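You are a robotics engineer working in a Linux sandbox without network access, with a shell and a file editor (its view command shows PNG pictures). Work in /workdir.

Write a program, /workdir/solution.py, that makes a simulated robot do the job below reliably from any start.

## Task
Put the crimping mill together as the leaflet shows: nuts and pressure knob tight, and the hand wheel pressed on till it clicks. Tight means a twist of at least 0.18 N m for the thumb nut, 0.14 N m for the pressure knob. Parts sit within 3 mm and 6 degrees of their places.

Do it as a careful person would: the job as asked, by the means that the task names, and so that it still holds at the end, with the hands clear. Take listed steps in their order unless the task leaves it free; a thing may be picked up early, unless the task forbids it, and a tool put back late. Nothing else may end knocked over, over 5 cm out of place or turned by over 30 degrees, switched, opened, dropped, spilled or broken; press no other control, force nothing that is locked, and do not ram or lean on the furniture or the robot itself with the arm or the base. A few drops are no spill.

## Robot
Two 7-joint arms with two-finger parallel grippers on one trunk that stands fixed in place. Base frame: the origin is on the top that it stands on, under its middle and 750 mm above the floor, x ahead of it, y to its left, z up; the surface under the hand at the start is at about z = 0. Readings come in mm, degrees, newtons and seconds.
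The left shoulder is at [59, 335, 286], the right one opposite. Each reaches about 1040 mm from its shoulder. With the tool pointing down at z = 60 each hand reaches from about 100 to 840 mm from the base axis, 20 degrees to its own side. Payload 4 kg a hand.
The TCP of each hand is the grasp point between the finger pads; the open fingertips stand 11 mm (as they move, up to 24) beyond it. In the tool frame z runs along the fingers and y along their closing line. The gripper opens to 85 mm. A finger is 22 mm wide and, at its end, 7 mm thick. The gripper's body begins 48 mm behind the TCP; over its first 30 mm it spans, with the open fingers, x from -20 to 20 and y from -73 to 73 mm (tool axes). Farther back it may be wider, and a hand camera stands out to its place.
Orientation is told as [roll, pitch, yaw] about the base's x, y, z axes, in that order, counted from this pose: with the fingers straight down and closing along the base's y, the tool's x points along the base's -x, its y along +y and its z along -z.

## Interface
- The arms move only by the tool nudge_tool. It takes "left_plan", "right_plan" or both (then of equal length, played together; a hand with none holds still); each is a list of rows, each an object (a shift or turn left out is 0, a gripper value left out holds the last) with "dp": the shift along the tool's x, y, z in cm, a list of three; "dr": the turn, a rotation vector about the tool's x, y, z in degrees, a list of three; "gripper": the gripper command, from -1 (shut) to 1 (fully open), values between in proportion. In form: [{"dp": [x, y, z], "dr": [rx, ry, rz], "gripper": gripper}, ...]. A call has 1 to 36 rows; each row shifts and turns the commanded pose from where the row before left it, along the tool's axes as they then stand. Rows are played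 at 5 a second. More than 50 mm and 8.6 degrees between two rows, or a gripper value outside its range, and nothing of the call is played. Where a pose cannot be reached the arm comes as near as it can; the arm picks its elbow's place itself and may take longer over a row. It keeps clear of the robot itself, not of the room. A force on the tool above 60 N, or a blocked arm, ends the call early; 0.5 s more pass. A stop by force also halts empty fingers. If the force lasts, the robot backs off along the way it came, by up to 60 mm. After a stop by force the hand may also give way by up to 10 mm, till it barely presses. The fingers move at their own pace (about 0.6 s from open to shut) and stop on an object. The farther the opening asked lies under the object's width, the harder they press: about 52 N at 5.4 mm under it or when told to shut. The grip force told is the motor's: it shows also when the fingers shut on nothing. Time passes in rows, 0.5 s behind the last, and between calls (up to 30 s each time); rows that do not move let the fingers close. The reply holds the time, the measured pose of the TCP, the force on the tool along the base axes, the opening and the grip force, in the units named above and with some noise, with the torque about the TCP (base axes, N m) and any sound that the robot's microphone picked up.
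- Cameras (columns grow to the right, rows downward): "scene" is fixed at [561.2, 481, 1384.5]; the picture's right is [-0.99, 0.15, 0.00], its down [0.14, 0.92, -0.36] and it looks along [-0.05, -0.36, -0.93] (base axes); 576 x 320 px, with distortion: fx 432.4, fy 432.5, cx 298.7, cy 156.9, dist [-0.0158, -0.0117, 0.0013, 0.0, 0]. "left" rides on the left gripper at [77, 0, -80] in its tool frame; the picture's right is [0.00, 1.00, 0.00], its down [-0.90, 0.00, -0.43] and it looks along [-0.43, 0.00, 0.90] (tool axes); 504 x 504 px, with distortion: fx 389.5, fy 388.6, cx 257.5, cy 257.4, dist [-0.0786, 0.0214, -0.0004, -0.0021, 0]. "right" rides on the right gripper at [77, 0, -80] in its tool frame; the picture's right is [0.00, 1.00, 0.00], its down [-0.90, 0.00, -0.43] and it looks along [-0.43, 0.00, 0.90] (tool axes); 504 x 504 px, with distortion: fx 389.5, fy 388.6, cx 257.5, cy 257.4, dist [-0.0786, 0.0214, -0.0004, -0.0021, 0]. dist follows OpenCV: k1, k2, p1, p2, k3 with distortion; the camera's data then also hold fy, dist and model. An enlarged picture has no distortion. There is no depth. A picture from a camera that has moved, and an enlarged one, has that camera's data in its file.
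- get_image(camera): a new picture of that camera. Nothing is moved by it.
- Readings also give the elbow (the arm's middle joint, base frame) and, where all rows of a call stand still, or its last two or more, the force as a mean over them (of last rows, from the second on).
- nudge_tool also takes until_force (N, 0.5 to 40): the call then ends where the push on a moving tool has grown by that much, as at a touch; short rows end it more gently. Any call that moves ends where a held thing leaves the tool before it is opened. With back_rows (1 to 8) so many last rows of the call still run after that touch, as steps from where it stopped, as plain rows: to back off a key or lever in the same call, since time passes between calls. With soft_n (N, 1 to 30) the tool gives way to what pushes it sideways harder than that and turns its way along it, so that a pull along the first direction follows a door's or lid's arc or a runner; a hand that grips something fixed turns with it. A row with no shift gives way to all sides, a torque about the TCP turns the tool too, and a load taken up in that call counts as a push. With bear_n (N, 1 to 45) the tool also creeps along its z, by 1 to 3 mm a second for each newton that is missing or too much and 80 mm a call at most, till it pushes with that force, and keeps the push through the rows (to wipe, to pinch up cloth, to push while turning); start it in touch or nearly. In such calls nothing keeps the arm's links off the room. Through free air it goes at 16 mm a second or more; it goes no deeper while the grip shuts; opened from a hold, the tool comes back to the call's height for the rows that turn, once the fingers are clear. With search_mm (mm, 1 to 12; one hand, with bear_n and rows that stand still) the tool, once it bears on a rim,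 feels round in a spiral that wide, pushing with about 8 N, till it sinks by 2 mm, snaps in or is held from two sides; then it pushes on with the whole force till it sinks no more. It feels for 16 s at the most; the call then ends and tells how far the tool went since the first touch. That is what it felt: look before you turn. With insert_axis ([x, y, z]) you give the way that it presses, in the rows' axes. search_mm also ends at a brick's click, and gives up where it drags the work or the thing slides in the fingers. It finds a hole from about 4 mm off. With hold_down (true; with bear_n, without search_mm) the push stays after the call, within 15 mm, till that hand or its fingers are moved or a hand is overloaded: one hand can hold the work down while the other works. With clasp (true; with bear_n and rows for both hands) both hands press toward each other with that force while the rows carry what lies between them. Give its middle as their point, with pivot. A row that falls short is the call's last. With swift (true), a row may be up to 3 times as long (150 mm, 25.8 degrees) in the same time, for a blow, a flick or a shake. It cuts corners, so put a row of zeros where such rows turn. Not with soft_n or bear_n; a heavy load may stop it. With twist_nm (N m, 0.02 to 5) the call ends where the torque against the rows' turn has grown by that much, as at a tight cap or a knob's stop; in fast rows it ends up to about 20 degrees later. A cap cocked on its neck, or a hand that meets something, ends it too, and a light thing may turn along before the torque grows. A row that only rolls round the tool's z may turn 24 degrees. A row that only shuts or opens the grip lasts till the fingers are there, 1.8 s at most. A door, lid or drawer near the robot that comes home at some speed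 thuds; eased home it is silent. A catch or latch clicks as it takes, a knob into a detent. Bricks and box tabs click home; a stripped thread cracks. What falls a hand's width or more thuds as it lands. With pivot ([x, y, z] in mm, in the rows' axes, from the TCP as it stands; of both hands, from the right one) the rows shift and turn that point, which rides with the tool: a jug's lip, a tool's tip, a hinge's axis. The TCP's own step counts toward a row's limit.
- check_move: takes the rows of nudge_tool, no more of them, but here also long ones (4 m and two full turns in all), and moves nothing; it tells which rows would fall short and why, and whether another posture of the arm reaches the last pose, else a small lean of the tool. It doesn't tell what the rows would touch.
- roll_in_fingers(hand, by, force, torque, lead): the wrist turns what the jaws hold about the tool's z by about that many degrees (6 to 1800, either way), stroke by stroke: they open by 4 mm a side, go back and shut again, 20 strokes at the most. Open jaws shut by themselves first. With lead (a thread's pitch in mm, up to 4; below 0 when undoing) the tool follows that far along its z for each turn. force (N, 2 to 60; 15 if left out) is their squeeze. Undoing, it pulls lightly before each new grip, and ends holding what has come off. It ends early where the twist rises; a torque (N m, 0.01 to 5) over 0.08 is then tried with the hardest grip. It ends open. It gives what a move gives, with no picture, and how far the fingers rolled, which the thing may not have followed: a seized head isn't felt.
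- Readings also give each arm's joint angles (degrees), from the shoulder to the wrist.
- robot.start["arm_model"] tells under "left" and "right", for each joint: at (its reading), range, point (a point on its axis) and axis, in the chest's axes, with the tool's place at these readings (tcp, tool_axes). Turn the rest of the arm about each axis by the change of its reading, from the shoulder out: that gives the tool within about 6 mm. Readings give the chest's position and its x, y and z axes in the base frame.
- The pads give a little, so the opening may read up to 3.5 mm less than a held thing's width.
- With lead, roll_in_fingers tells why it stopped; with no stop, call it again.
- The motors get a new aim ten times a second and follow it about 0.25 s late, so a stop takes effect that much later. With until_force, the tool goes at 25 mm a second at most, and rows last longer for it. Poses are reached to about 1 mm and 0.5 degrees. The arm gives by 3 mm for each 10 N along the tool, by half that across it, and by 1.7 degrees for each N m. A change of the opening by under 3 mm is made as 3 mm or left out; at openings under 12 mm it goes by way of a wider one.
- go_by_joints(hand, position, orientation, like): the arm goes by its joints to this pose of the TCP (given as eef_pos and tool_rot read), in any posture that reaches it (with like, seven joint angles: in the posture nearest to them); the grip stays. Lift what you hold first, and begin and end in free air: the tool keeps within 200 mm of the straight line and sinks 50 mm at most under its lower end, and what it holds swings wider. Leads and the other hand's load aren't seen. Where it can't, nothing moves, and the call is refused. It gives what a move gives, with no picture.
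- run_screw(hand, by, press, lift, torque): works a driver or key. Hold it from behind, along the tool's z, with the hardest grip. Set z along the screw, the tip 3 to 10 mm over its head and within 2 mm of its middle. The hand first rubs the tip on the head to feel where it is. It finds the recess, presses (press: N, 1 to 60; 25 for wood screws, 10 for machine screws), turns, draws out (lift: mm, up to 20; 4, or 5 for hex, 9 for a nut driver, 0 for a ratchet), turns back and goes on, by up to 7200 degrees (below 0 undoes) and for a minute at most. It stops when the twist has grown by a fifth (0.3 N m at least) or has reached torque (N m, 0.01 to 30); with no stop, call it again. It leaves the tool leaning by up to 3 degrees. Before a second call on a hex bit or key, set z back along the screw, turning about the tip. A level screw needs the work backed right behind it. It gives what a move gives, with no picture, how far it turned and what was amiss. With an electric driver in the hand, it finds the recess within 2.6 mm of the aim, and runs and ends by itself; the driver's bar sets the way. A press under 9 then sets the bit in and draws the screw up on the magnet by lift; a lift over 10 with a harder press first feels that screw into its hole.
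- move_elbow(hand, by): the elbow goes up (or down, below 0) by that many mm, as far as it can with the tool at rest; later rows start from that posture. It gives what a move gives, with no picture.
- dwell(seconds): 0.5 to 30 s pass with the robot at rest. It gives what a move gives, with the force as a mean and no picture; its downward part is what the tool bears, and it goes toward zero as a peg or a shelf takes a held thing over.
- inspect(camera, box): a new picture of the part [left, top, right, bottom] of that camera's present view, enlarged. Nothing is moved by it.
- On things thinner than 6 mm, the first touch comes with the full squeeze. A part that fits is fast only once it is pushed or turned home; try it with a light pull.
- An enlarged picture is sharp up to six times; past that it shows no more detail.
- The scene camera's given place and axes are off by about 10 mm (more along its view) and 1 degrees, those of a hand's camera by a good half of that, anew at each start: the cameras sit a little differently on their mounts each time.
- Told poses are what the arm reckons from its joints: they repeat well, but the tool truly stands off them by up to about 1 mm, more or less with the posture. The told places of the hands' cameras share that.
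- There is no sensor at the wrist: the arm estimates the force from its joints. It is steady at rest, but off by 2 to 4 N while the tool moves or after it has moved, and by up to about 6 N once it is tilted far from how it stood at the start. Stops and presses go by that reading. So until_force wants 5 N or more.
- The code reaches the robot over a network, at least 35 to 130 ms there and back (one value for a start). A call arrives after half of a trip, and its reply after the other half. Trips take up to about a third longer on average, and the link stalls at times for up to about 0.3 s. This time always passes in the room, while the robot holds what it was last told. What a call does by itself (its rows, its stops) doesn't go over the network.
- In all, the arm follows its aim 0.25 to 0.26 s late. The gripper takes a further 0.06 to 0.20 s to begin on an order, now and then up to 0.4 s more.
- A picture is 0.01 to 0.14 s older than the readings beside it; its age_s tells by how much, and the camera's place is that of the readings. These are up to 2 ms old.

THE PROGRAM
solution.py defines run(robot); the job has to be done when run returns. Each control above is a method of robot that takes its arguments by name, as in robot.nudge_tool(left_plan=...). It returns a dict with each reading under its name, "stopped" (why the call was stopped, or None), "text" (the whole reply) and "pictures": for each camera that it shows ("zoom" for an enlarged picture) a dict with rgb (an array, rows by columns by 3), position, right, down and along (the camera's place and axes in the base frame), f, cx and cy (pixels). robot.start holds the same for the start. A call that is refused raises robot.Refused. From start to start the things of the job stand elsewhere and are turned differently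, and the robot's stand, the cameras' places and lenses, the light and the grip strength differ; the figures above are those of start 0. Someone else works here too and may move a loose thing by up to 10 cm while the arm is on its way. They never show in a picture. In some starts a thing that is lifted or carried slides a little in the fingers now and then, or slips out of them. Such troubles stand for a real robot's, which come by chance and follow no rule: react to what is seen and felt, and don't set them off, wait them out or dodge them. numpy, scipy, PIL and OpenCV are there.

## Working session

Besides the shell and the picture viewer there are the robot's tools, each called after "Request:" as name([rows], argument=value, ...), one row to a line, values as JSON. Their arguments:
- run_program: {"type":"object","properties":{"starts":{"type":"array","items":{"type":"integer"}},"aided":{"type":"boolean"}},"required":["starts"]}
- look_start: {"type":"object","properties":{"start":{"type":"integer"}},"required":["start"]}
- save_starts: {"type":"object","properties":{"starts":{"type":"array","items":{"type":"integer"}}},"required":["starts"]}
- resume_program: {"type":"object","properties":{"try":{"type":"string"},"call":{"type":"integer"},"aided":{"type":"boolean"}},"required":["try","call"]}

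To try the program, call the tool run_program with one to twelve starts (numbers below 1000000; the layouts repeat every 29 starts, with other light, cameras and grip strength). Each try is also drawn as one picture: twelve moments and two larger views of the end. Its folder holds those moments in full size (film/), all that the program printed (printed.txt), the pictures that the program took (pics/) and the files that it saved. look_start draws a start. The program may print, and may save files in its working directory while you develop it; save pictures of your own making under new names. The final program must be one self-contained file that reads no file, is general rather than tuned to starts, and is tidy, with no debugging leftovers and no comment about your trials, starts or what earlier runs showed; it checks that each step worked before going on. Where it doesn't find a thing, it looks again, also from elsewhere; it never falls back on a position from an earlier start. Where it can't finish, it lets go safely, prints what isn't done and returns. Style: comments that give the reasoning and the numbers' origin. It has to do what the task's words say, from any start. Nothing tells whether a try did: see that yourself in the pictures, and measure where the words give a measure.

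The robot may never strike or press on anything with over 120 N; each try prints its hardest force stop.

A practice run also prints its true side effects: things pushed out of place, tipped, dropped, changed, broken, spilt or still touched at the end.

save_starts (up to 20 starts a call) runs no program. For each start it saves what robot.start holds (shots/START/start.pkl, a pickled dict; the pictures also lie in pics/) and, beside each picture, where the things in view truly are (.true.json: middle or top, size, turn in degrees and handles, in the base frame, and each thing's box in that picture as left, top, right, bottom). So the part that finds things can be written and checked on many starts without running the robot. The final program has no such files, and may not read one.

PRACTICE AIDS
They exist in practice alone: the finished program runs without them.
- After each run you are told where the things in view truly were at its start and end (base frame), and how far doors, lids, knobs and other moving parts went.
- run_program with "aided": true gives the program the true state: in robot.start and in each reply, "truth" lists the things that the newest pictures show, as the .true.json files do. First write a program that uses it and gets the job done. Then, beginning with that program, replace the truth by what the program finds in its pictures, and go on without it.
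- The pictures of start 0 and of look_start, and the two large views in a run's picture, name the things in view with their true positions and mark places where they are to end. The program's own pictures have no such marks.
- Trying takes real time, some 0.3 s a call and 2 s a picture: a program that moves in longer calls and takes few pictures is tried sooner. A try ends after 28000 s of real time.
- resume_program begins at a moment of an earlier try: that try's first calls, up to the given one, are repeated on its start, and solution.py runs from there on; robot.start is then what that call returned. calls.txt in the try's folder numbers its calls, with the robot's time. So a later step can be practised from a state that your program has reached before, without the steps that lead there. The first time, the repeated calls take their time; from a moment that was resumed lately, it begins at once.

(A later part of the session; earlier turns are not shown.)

```bash
cd /workdir/dev && wc -l m*.py && cat m7_job.py
```

```text
   271 m0_geom.py
   378 m1_parts.py
   165 m2_fit.py
   318 m3_arm.py
   190 m4_plan.py
   231 m5_find.py
   326 m6_room.py
   551 m7_job.py
     9 m9_run.py
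    14 mosaic.py
  2453 total
# ---------------------------------------------------------------- the job
HOVER = 5.0     # mm before a part would engage, where it is lined up by sight
SEATED = 2.4    # mm within which a part has to be seen at its seat: the task's 3 less what sight may be off by
EASY = 6.0      # a plan that costs more has a shallow grip or a joint near its end, so a way round is weighed too
DETOUR = 3.0    # what it costs to set a part down and take it afresh
MISHAP = 1.5    # what it adds to a hand's or a grip's cost that it has gone wrong, so that another is tried


class Job(Room):
    def __init__(self, robot):
        super().__init__(robot)
        self.mishaps = []       # the hand and the tool's pose of each grip that went wrong with the part now due

    # -------- planning
    def free_seats(self, kind):
        taken = [thing.seat[:3, 3] for thing in self.fitted() if thing.kind is kind]
        return [seat for seat in kind.seats if all(np.linalg.norm(seat[:3, 3] - place) > 10 for place in taken)]

    def seat_targets(self, kind, frame):
        return [(frame @ seat @ twin, seat @ twin) for seat in self.free_seats(kind) for twin in kind.twins]

    def spot_targets(self, kind, relief):
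        """For each way that a part can rest, its poses at three roomy places.

        These are sought between the things that stand on the table, since there it is sure to be.
        """
        feet = np.vstack([carry(thing.pose, thing.kind.shape.skin) for thing in (self.frame, self.leaflet, *self.trays)])
        free = np.zeros(Relief.SIZE, np.uint8)
        cv2.fillConvexPoly(free, cv2.convexHull(Relief.cells(feet[feet[:, 2] < 20])[:, ::-1].astype(np.int32)), 1)
        free &= relief.grown[0] < TRAY_FLOOR + 2.5
        room = cv2.distanceTransform(free, cv2.DIST_L2, 3)[::5, ::5]
        places = (5 * np.argwhere(room > kind.radius + 4) + Relief.CORNER).astype(float)
        from_frame = np.linalg.norm(places - self.frame.middle[:2], axis=1)
        worth = np.minimum(room[room > kind.radius + 4], kind.radius + 45) - from_frame / 8
        spots = []
        for place in places[np.argsort(-worth)]:
            if len(spots) < 3 and all(np.linalg.norm(place - spot) > 100 for spot in spots):
                spots.append(place)
        return [[(shift(*spot, self.floor_at((*spot, 0))) @ turn(EZ, yaw) @ rest, None)
                 for spot in spots for yaw in range(0, max(180, kind.period(rest)), 30)] for rest in kind.rests]

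    def grips(self, kind, pose, relief):
        return [(faces, grip, cost + MISHAP * sum(apart(pose @ grip, tool)[1] < 25 for _, tool in self.mishaps))
                for faces, grip, cost in grips_on(kind, pose, relief)]

    def hand_costs(self, extra=0.0):
        return {hand: extra + MISHAP * sum(hand is other for other, _ in self.mishaps) for hand in self.hands}

    def direct_plan(self, kind, pose, grips, relief):
        hands = self.hand_costs()
        for hand in hands:
            hands[hand] += np.linalg.norm(hand.pose[:2, 3] - pose[:2, 3]) / 600
            hands[hand] += self.holding_pose(hand, self.frame.pose)[0] if kind is WHEEL else 0
        return cheapest(plans_for(kind, pose, grips, self.seat_targets(kind, self.frame.pose), hands, relief))

    def sequel_cost(self, kind, pose, spots, relief):
        """What it costs to get a part on from a pose: to its seat, or else a better way up, which counts as not easy."""
        grips, hands = self.grips(kind, pose, relief), self.hand_costs(DETOUR + EASY)
        plan = self.direct_plan(kind, pose, grips, relief)
        if plan:
            return plan.cost
        for rest, alike in zip(kind.rests, spots):
            better = kind.handicap(rest) < kind.handicap(pose) - 2
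            plan = better and cheapest(plans_for(kind, pose, grips, alike, hands, relief))
            if plan:
                return plan.cost + kind.handicap(rest)
        return None

    def plan(self, thing):
        """How to bring a part to its seat, or else to a place from where that is easier; None if there is no way."""
        kind, pose, relief = thing.kind, self.grounded(thing.kind, thing.pose), self.relief(thing)
        grips, hands = self.grips(kind, pose, relief), self.hand_costs(DETOUR)
        best = self.direct_plan(kind, pose, grips, relief)
        # What could roll away or topple is set down only if nothing else will do.
        if best and (best.cost < EASY + 4 * thing.set_down or kind.round_about is not None and kind is not NUT):
            return best
        spots, ways = self.spot_targets(kind, relief), []
        for rest, alike in zip(kind.rests, spots):
            plans = filter(None, (cheapest(plans_for(kind, pose, grips, [spot], hands, relief)) for spot in alike))
            # Of the handicap, a third at the least has to be paid later, in the tool's tilt or in another detour.
            ways += sorted(((plan.cost + kind.handicap(rest) / 3, plan) for plan in plans), key=lambda way: way[0])[:10]
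        for bound, plan in sorted(ways, key=lambda way: way[0]):
            if best and bound > best.cost:
                break
            sequel, gain = self.sequel_cost(kind, plan.target, spots, relief), kind.handicap(pose) - kind.handicap(plan.target)
            # With no way on from there, the part must at least come to lie a better way up, or once lie more freely.
            if sequel is not None or gain > (2 if thing.set_down else -2):
                plan.cost += (35 + kind.handicap(plan.target) if sequel is None else sequel) + 12 * thing.set_down * (gain < 2)
                best = plan if not best or plan.cost < best.cost else best
        return best

    def holding_pose(self, pressing_hand, frame):
        """Where the other hand holds the mill down, on the yoke's far end, while this one presses on the wheel.

        Returns (cost, pose). The wheel's hand leans outward by about 30 degrees to be clear of the yoke.
        """
        holder = self.other(pressing_hand)
        pressing = pressing_hand.links(frame @ WHEEL.seats[0] @ turn(EY, 30) @ FINGERS_DOWN)
        poses = frame @ shift(-55, -15, YOKE_TOP + 3) @ pointing_down(12, 24) @ shift(0, 0, -finger_tip(0))
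        along = poses[:, :3, :3].transpose(0, 2, 1) @ frame[:3, 0]
        gaps = np.array([np.linalg.norm(holder.links(pose)[:, None] - pressing, axis=2).min() for pose in poses])
        # Best with the camera and the lean away from the other hand, and the fingers' wide side along the yoke.
        costs = (holder.strain(poses) + beyond(-gaps, -240, -135) + 0.04 * tilt_of(poses) - 3 * along[:, 2]
                 + 0.5 * (1 + along[:, 0]) + beyond(np.abs(along[:, 1]), 0.2, 0.7))
        return costs.min(), poses[costs.argmin()]

    def choose_front(self):
        """The frame is the same from both ends, so the wheel is given the end where it is easier to press on."""
        wheel = self.find(WHEEL)[0]

        def cost(frame):
            mill = [Thing(kind, frame @ seat) for kind in (YOKE, NUT, KNOB) for seat in kind.seats]
            relief = Relief([self.stand, self.leaflet, self.frame, *self.trays, *mill])
            hands = {hand: self.holding_pose(hand, frame)[0] for hand in self.hands}
            plan = cheapest(plans_for(WHEEL, wheel.pose, grips_on(WHEEL, wheel.pose, relief),
                                      self.seat_targets(WHEEL, frame), hands, relief))
            return plan.cost if plan else 100 + min(hands.values())

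        self.move_frame(min((self.frame.pose @ twin for twin in FRAME.twins), key=cost))

    # -------- taking
    def find(self, kind):
        if self.missing(kind):
            self.seek(kind)
        return self.loose(kind)

    def close_views(self, thing, plan):
        """Two close views of a part; with a plan, the second is from where the fingers will come down."""
        field = 2 * thing.kind.radius + 40
        if not plan:
            hand = self.hand_for(thing.middle)
            self.go_over(hand, thing.middle, 220)
            first = hand.look(thing.middle, field)
            self.go_over(hand, thing.middle, 220, unlike=first)
            return [first, hand.look(thing.middle, field)]
        hand, relief, views = plan.hand, self.relief(), []
        self.make_way_for(hand)
        ready = shift(0, 0, 45) @ thing.pose @ plan.grip
        # With the tool 60 mm back the camera is right over the part, which gives 25 degrees between the two sights.
        sides = [shift(0, 0, 10) @ ready @ shift(x, y, 0) for x, y in ((-60, 0), (-30, 50), (-30, -50), (50, 0))]
        for pose in (next((pose for pose in sides if np.isfinite(hand.strain(pose))), ready), ready):
            hand.travel(shift(0, 0, max(0, relief.lift(carry(pose, hand.outline()), 12) + 12)) @ pose, relief)
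            views.append(hand.look(thing.middle, field))
        return views

    def examine(self, thing, plan):
        """Takes a part's pose afresh, and returns the plan that suits it then."""
        for _ in range(3):
            score, pose = read_part(self.close_views(thing, plan), thing.kind, thing.middle, self.floor_at(thing.middle),
                                    self.around(thing), [thing.pose])
            if score < SURE - 0.07:
                thing.lost = True
                raise Trouble(f"the {thing.kind.name} isn't seen where it lay")
            # Where sight and floor disagree, the higher one is believed, so that the finger tips touch nothing.
            thing.pose, looked = max(pose, self.grounded(thing.kind, pose), key=lambda pose: pose[2, 3]), plan and plan.hand
            plan = self.plan(thing)
            if plan and plan.hand is looked:
                return plan
        raise Trouble(f"no grip is found for the {thing.kind.name}")

    def way_up(self, thing, tool, opening):
        """Poses from the tool's at a part to one from where the opened hand is free to go any way."""
        out = way_out(thing.kind, thing.pose, tool, opening)
        out = tool if out is None else out
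        lift = self.relief().lift(carry(out, hand_shape(round(opening)).skin), 4) + 10
        return [tool, out, raised(out, max(lift, 35))]

    def close_on(self, hand, thing, faces, grip):
        """Grips a part."""
        goal, out, above = self.way_up(thing, thing.pose @ grip, faces.width + APPROACH_SLACK)
        hand.open_to(faces.width + APPROACH_SLACK)
        hand.travel(above, self.relief())
        if hand.follow(steps_between(above, out, 5) + steps_between(out, goal, 5), until_force=8):
            if apart(hand.pose, goal)[0] > 3:
                hand.follow([out] * int(hand.pose[2, 3] < out[2, 3]) + steps_between(out, above, 20))
                raise Trouble(f"the fingers met something on their way down to the {thing.kind.name}")
            hand.glide(shift(0, 0, TIP_GAP) @ hand.aim)
        hand.open_to(0)
        width = hand.opening
        if not max(faces.width - 4.5, 1) < width < faces.width + 2:
            hand.open_to(max(width, faces.width) + APPROACH_SLACK)
            hand.follow([out] + steps_between(out, above, 20))
            raise Trouble(f"the fingers shut to {width:.1f} mm on the {thing.kind.name}, which is {faces.width} mm wide")
        # The pads centre the part and square it with themselves.
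        held = inverse(hand.pose) @ thing.pose
        axes = held @ faces.axes
        held = turned_about(held, swing(axes[:3, 1], np.sign(axes[1, 1]) * EY), axes[:3, 3])
        hand.load, hand.faces = thing, faces
        hand.taken = hand.load_pose = shift(0, -axes[1, 3], 0) @ held

    def take(self, thing, plan):
        """Grips a part and lifts it; one that was left in its seat is drawn out the way that it went in."""
        hand, seat = plan.hand, self.seat_under(thing)
        self.close_on(hand, thing, plan.faces, plan.grip)
        if seat is None:
            hand.glide(raised(hand.aim, 40), 8)
        elif self.back_out(hand, seat):
            self.let_go(hand)
            raise Trouble(f"the {thing.kind.name} doesn't come free of the mill")

    def match_load(self, hand):
        """New views of the part in the fingers, its Fit in the tool's axes, and whether that means that it has slid."""
        thing, shape = hand.load, hand.load.kind.shape
        views = [hand.look(carry(hand.pose @ hand.load_pose, shape.middle), 2 * shape.radius + 25), hand.look()]
        tool, pads = views[0].tool, inverse(hand.taken)
        pads[:3, 3] = hand.faces.axes[:3, 3]
        others, expected = self.around(thing, tool @ hand.load_pose), tool @ hand.taken
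        # The pads leave it free only to slide and turn between them, and it does so only now and then.
        firm = information_about(pads, (0.4, 0.3, 0.6, 0.5, 1.0, 0.5))
        free = information_about(pads, (4.0, 0.3, 5.0, 0.5, 10.0, 0.5))
        best = fit_edges(shape, tool @ hand.load_pose, views, 3, firm, others, expected)
        slides = [*itertools.product((0,), (0, 3, 6), (0, -8, 8, -18, 18)), *itertools.product((-6, -3, 3, 6), (0, 4), (0,))]
        starts = [shift(aside * np.cross(rising(tool), tool[:3, 1]) - down * rising(tool)) @ expected @ pads @ turn(EY, angle)
                  @ inverse(pads) for aside, down, angle in slides[:None if best.support < 0.85 else 1]]
        other = max((fit_edges(shape, start, views, 3, free, others, expected) for start in starts), key=lambda fit: fit.support)
        slid = other.support > max(best.support + 0.08, 0.45)
        best = other if slid else best
        return views, Fit(inverse(tool) @ best.pose, best.support), slid

    def sight_load(self, hand):
        """Takes afresh how the part sits in the fingers. Returns the views, or None if they don't show the part."""
        views, fit, slid = self.match_load(hand)
        if slid or fit.support < 0.4:
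            # Edges behind the part can pass for its own, so it is matched once more against another background.
            here = hand.aim
            hand.glide(shift(0, 0, 14) @ here, 7)
            views, fit, slid = self.match_load(hand)
            hand.glide(here, 7)
        if fit.support < 0.4:
            return None
        hand.load_pose, hand.taken = fit.pose, fit.pose if slid else hand.taken
        return views

    # -------- letting go
    def lift_clear(self, hand):
        """Rises till the fingers have room to open fully."""
        lift = self.relief().lift(carry(hand.aim, hand_shape(85).skin), 4) + 10
        if lift > 0:
            hand.glide(shift(0, 0, max(lift, 30)) @ hand.aim, 10)
        hand.open_to(85)

    def let_go(self, hand):
        thing, hand.load = hand.load, None
        thing.pose = hand.pose @ hand.load_pose
        opening = max(hand.opening, hand.faces.width + RELEASE_SLACK)
        hand.open_to(opening)
        here, out, above = self.way_up(thing, hand.aim, opening)
        hand.follow(steps_between(here, out, 10) + steps_between(out, above, 10))
< truncated lines 261-287 >
...e
        # The frame may have been moved, so it is looked at before the load goes down beside its posts.
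        hover = self.tool_for(hand, seat, kind.entry + HOVER + 6)
        rise = STUD_TOP + 10 - carry(hover, hand.outline())[:, 2].min()
        if rise > 25 and apart(hand.pose, hover)[0] > 20 and np.isfinite(hand.strain(shift(0, 0, rise) @ hover)):
            hand.travel(shift(0, 0, rise) @ hover, self.relief())
            if not self.sight_frame([hand.look()]):
                self.find_frame()
        for _ in range(6):
            if not near:
                hand.travel(self.tool_for(hand, seat, kind.entry + HOVER + 6), self.relief())
            views = self.sight_load(hand)
            if not views:
                raise Trouble(f"the {kind.name} isn't seen in the fingers as it was taken")
            near = self.sight_frame(views)
            if not near:
                self.find_frame()
                continue
            goal = self.tool_for(hand, seat, kind.entry + HOVER)
            distance, angle = apart(hand.pose, goal)
            if distance < 1.2 and angle < 1:
                return
            hand.glide(goal, 8)
        if not near:
            raise Trouble(f"the frame isn't seen beside the {kind.name}")

    def insert(self, hand, seat):
        """Brings the load as far into its seat as it goes freely. Where it catches, it is tried a little aside."""
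        kind, way = hand.load.kind, self.frame.pose[:3, :3] @ hand.load.kind.way
        # The pads fix it along their closing line. Between them it may have slid, and toward the camera that hardly shows.
        between_pads = unit(np.cross(kind.way, (seat @ inverse(hand.load_pose))[:3, 1]))
        steps = between_pads, 0.9 * np.cross(between_pads, kind.way), 2.2 * between_pads
        for aside in [ORIGIN] * 2 + [side * step for step in steps for side in SIDES]:
            self.line_up(hand, seat)
            fingers = carry(self.tool_for(hand, seat, 0), finger_sweep(hand.faces.width, RELEASE_SLACK))
            drop = np.clip(self.relief().lift(fingers) + TIP_GAP, 0, kind.drop)
            before, goal = (self.tool_for(hand, shift(aside) @ seat, short) for short in (kind.entry + 2, drop))
            hand.follow([before] + steps_between(before, goal, 4), until_force=8)
            # A chamfer needs a push to centre the part. The frame slides from 16 N sideways.
            for push in (10, 14, 18) if kind.way[2] else (10,):
                if (hand.pose - goal)[:3, 3] @ way > 1.2 + 1.2 * kind.tight:
                    hand.glide(goal, 2, until_force=push)
            # A part that has slid in the fingers unseen is home a little sooner; sight tells once it is let go.
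            short = (hand.pose - goal)[:3, 3] @ way
            if short < max(3.0, 1.2 + 1.2 * kind.tight):
                return
            self.back_out(hand, seat)
        raise Trouble(f"the {kind.name} stops {short:.1f} mm short of its seat")

    def back_out(self, hand, seat):
        """Draws the load off its seat, too lightly to move the mill; returns why the robot stopped, or None."""
        kind, way = hand.load.kind, self.frame.pose[:3, :3] @ hand.load.kind.way
        out = (carry(hand.aim @ hand.load_pose, kind.middle) - carry(self.frame.pose @ seat, kind.middle)) @ way
        return hand.glide(shift(way * max(kind.entry + HOVER + 6 - out, 5)) @ hand.aim, 5, until_force=12)

    def seat_under(self, thing):
        """The free seat that a part lies in or right before, turned as the part is; None if there is none."""
        kind, targets = thing.kind, self.seat_targets(thing.kind, self.frame.pose)
        for target, seat in sorted(targets, key=lambda entry: apart(entry[0], thing.pose)[1]):
            off = (thing.middle - carry(target, kind.middle)) @ self.frame.pose[:3, :3]
            if -8 < off @ kind.way < kind.entry + 30 and np.linalg.norm(np.cross(off, kind.way)) < 10:
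                return seat
        return None

    def sight_seat(self, hand, thing, seat, allowed=SEATED):
        """Whether a part that was let go at its seat sits within the allowed mm of it; its pose is taken afresh."""
        kind, views = thing.kind, []
        for _ in range(3):
            if views:   # posts hide what lies between them, except from the outer side
                outward = unit(self.frame.pose[:3, :2] @ seat[:2, 3])
                self.go_over(hand, carry(self.frame.pose @ seat, kind.middle), 200, -0.8 * outward - EZ, views[-1])
            thing.pose, thing.lost = self.frame.pose @ seat, False
            views += [hand.look(), hand.look(thing.middle, 2 * kind.radius + 25)]
            if not self.sight_frame(views[-2:]):
                self.find_frame()
                views = [hand.look()]
            home, others = self.frame.pose @ seat, self.around(thing)
            starts = [shift(0, 0, height) @ home for height in np.arange(0, kind.entry + 4, 3)]
            starts += [home @ shift(3 * side * EX) for side in SIDES if kind.round_about == 0]      # a roller has end play
            fits = [fit_edges(kind.shape, start, views, 3, (0.7, 0.7, 1.5, 3, 3, 1.5), others) for start in starts]
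            merits = np.array([merit(fit, kind, views, others, whole=False) * (fit.count > 40) for fit in fits])
            # From above a height shows only faintly, so of two that match about as well the lower one is believed.
            best = np.argmax(merits - 0.015 * np.array([min(apart(home, fit.pose)[0], 6) for fit in fits]))
            thing.pose, (distance, angle) = fits[best].pose, apart(home, fits[best].pose)
            if merits[best] > SURE and distance < allowed and angle < 4:
                return True
        thing.lost = merits[best] < SURE - 0.07
        return False

    # -------- threads and the wheel
    def take_along_axis(self, thing, seat):
        """Grips a nut or knob that stands on its thread so that the wrist can turn it; returns the hand."""
        home = self.frame.pose @ seat
        thing.pose = shift(0, 0, np.clip(thing.pose[2, 3] - home[2, 3], 0, thing.kind.tight)) @ home
        grips, hands = self.grips(thing.kind, thing.pose, self.relief(thing)), self.hand_costs()
        options = [(cost + extra + hand.strain(thing.pose @ grip) + np.linalg.norm(hand.pose[:3, 3] - thing.middle) / 400,
                    hand, faces, grip) for faces, grip, cost in grips for hand, extra in hands.items()
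                   if hand.can_screw(thing.pose @ grip)]
        if not options:
            raise Trouble(f"no grip is found that can turn the {thing.kind.name}")
        _, hand, faces, grip = min(options, key=lambda option: option[0])
        self.mishaps.append((hand, thing.pose @ grip))      # if it comes to another round, this grip has gone wrong
        self.make_way_for(hand)
        hand.travel(shift(0, 0, 45) @ thing.pose @ grip, self.relief())
        before = self.frame.pose
        self.sight_frame([hand.look()])
        thing.pose = self.frame.pose @ inverse(before) @ thing.pose
        self.close_on(hand, thing, faces, grip)
        return hand

    def turn_down(self, hand, seat):
        """Turns the nut or knob in the fingers down its thread; returns whether the twist rose to what it is to get."""
        kind, (pitch, twist) = hand.load.kind, hand.load.kind.thread
        place, lowest = hand.pose[:3, 3], self.tool_for(hand, seat, 0)[2, 3]
        # The first half turn is made in one grip and under a light push, so that the thread takes.
        hand.nudge([{}] * 4 + [{"dr": [0, 0, 20]}] * 8, bear_n=6, twist_nm=twist)
        for turns in np.arange(1.5, kind.tight / pitch + 4):
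            stopped = self.link.call("roll_in_fingers", hand=hand.side, by=360, force=15, torque=twist, lead=pitch)["stopped"]
            hand.aim = hand.pose
            if stopped:
                return "rose to the torque" in stopped
            # Each stroke begins where the last one ended, so the tool creeps off the axis unless it is set back.
            hand.glide(upright(hand.aim[:3, 1], -EZ, (*place[:2], max(place[2] - turns * pitch, lowest))), 4, until_force=8)
        return False

    def screw_down(self, thing, seat):
        """Makes a nut or knob tight that stands on its thread. From here on it is never lifted: the mill would come too."""
        hand = next((hand for hand in self.hands if hand.load), None)
        if hand and (not hand.can_screw(hand.pose) or np.linalg.norm(hand.load_pose[:2, 3]) > 1.2):
            self.let_go(hand)
        for _ in range(5):
            try:
                hand = hand if hand and hand.load else self.take_along_axis(thing, seat)
                try:
                    tight = self.turn_down(hand, seat)
                finally:
                    self.let_go(hand)
                if self.sight_seat(hand, thing, seat, 2.0) and tight:
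                    return
            except Trouble as trouble:
                print(f"Trying again: {trouble}.")
            if thing.lost:
                raise Trouble(f"the {thing.kind.name} isn't seen on its thread")
        raise Impasse(f"the {thing.kind.name} doesn't come tight on its seat")

    def hold_down(self, holder, pose, force):
        """Sets the shut fingers on the yoke at this pose, and presses till they feel this force."""
        holder.open_to(6)
        holder.travel(shift(0, 0, 8) @ pose, self.relief())
        holder.glide(shift(0, 0, -6) @ pose, 3, until_force=6)
        for _ in range(12):     # the arm gives by about 0.6 mm for each N
            lacking = force - holder.reading("wrist_force")
            if np.linalg.norm(lacking) < 4 or holder.push(-lacking * min(0.5, 4 / np.linalg.norm(lacking)))["stopped"]:
                break
        if holder.reading("wrist_force")[2] < force[2] / 2:
            raise Trouble("the mill can't be held down")

    def press_on(self, hand, seat):
        """Presses the wheel till it clicks. The mill slides from 16 N, so the other hand holds it down and against that."""
        holder, way = self.other(hand), self.frame.pose[:3, 0]
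        holding = 27 * EZ - 7 * way
        try:
            self.hold_down(holder, self.holding_pose(hand, self.frame.pose)[1], holding)
            for _ in range(14):     # each push adds 3 to 5 N, up to the 33 N that the wrist can give
                gave_way = (self.tool_for(hand, seat, 0) - hand.pose)[:3, 3] @ way > 7
                if "snap" in self.link.sounds or gave_way or hand.push(-4 * way)["stopped"]:
                    break
        finally:
            hand.ease(way)
            holder.ease(unit(holding))
            holder.glide(shift(0, 0, 50) @ holder.aim, 15)
            holder.go_home(self.relief())

    def fit_wheel(self, hand, seat):
        self.link.sounds.clear()
        for _ in range(2):
            self.insert(hand, seat)
            try:
                if "snap" not in self.link.sounds:
                    self.press_on(hand, seat)
            except Trouble as trouble:
                print(f"Trying again: {trouble}.")
            if not hand.load:
                break
            # With no click it is drawn off again, unless it proves to be fast.
            if "snap" in self.link.sounds or self.back_out(hand, seat):
                self.let_go(hand)
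                return
        raise Trouble("the hand wheel doesn't click")

    # -------- the steps
    def found_at_seat(self, kind):
        """A part that was let go or slipped out over its seat may be in it, or stand on its thread: (thing, seat)."""
        for thing in self.loose(kind) + self.lost(kind)[-1:] * bool(self.missing(kind)):
            seat = self.seat_under(thing)
            if seat is not None and kind is not WHEEL:
                hand = self.hand_for(thing.middle)
                self.go_over(hand, thing.middle, 200)
                if self.sight_seat(hand, thing, seat, kind.entry if kind.thread else SEATED):
                    return thing, seat
        return None

    def bring(self, kind):
        """Brings a part into its seat: (thing, seat). On the way it may be set down, to be turned over or come nearer."""
        for _ in range(6):
            thing, plan = min(((thing, self.plan(thing)) for thing in self.find(kind)),
                              key=lambda entry: entry[1].cost if entry[1] else np.inf)
            attempt = plan and (plan.hand, thing.pose @ plan.grip)
            try:
                plan = self.examine(thing, plan)
                attempt = plan.hand, thing.pose @ plan.grip
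                self.take(thing, plan)
                if plan.seat is not None:
                    self.put_in(plan.hand, plan.seat)
                    return thing, plan.seat
                self.set_down(plan.hand, plan.target)
                thing.set_down += 1
            except Trouble:
                self.mishaps += [attempt] if attempt else []
                raise
        raise Trouble(f"the {kind.name} doesn't come to lie so that it can be fitted")

    def put_in(self, hand, seat):
        thing = hand.load
        if thing.kind is WHEEL:
            self.fit_wheel(hand, seat)
            return
        self.insert(hand, seat)
        if not thing.kind.thread:
            self.let_go(hand)
            if not self.sight_seat(hand, thing, seat):
                raise Trouble(f"the {thing.kind.name} isn't seen in its seat")

    def fit(self, kind):
        thing, seat = self.found_at_seat(kind) or self.bring(kind)
        if kind.thread:
            self.screw_down(thing, seat)
        thing.seat, thing.pose, self.mishaps = seat, self.frame.pose @ seat, []

    def empty_hands(self):
        for hand in self.hands:
            hand.aim = hand.pose
            if hand.load:
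                with contextlib.suppress(Trouble):
                    self.put_back(hand)
            if hand.load:
                self.let_go(hand)
            self.lift_clear(hand)

    def persist(self, step, *arguments):
        """Does a step; after a trouble the hands are emptied, the frame is looked for, and it is begun afresh."""
        for attempt in range(7):
            try:
                if attempt:
                    self.empty_hands()
                    for hand in self.hands * (attempt > 1):     # a second trouble may come from an arm's posture
                        hand.go_home(self.relief())
                    self.find_frame()
                return step(*arguments)
            except Trouble as trouble:
                if isinstance(trouble, Impasse) or attempt == 6:
                    raise
                print(f"Trying again: {trouble}.")

    def assemble(self):
        self.persist(self.survey)
        self.persist(self.choose_front)
        for kind in PARTS:
            while self.free_seats(kind):
                self.persist(self.fit, kind)

    def withdraw(self):
        self.empty_hands()
        for hand in self.hands:
            hand.go_home(self.relief())
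```

```bash
cd /workdir; ls runs | tail -20
```

```text
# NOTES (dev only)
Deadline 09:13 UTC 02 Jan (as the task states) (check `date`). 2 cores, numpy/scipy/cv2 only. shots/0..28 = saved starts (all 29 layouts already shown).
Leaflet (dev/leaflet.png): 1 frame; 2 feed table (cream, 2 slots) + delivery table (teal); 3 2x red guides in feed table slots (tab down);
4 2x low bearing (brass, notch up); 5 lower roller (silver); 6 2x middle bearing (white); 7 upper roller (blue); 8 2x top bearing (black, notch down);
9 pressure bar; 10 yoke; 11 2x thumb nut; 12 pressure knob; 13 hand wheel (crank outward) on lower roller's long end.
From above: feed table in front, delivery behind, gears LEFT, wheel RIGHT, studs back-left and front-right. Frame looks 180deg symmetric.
R(tool)=Rz(yaw)Ry(pitch)Rx(roll)@diag(-1,1,-1). Arms mirrored; j7=0 when yaw=azimuth(from shoulder)+180; j7 rises with yaw for RIGHT, falls for LEFT. nudge returns no pictures; picture ~0.4s real.
028_start3
029_start58
029_start59
029_start60
029_start62
029_start64
029_start68
029_start73
029_start74
029_start77
029_start80
030_start109
030_start111
030_start113
030_start88
030_start90
030_start92
030_start93
030_start94
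030_start97
```

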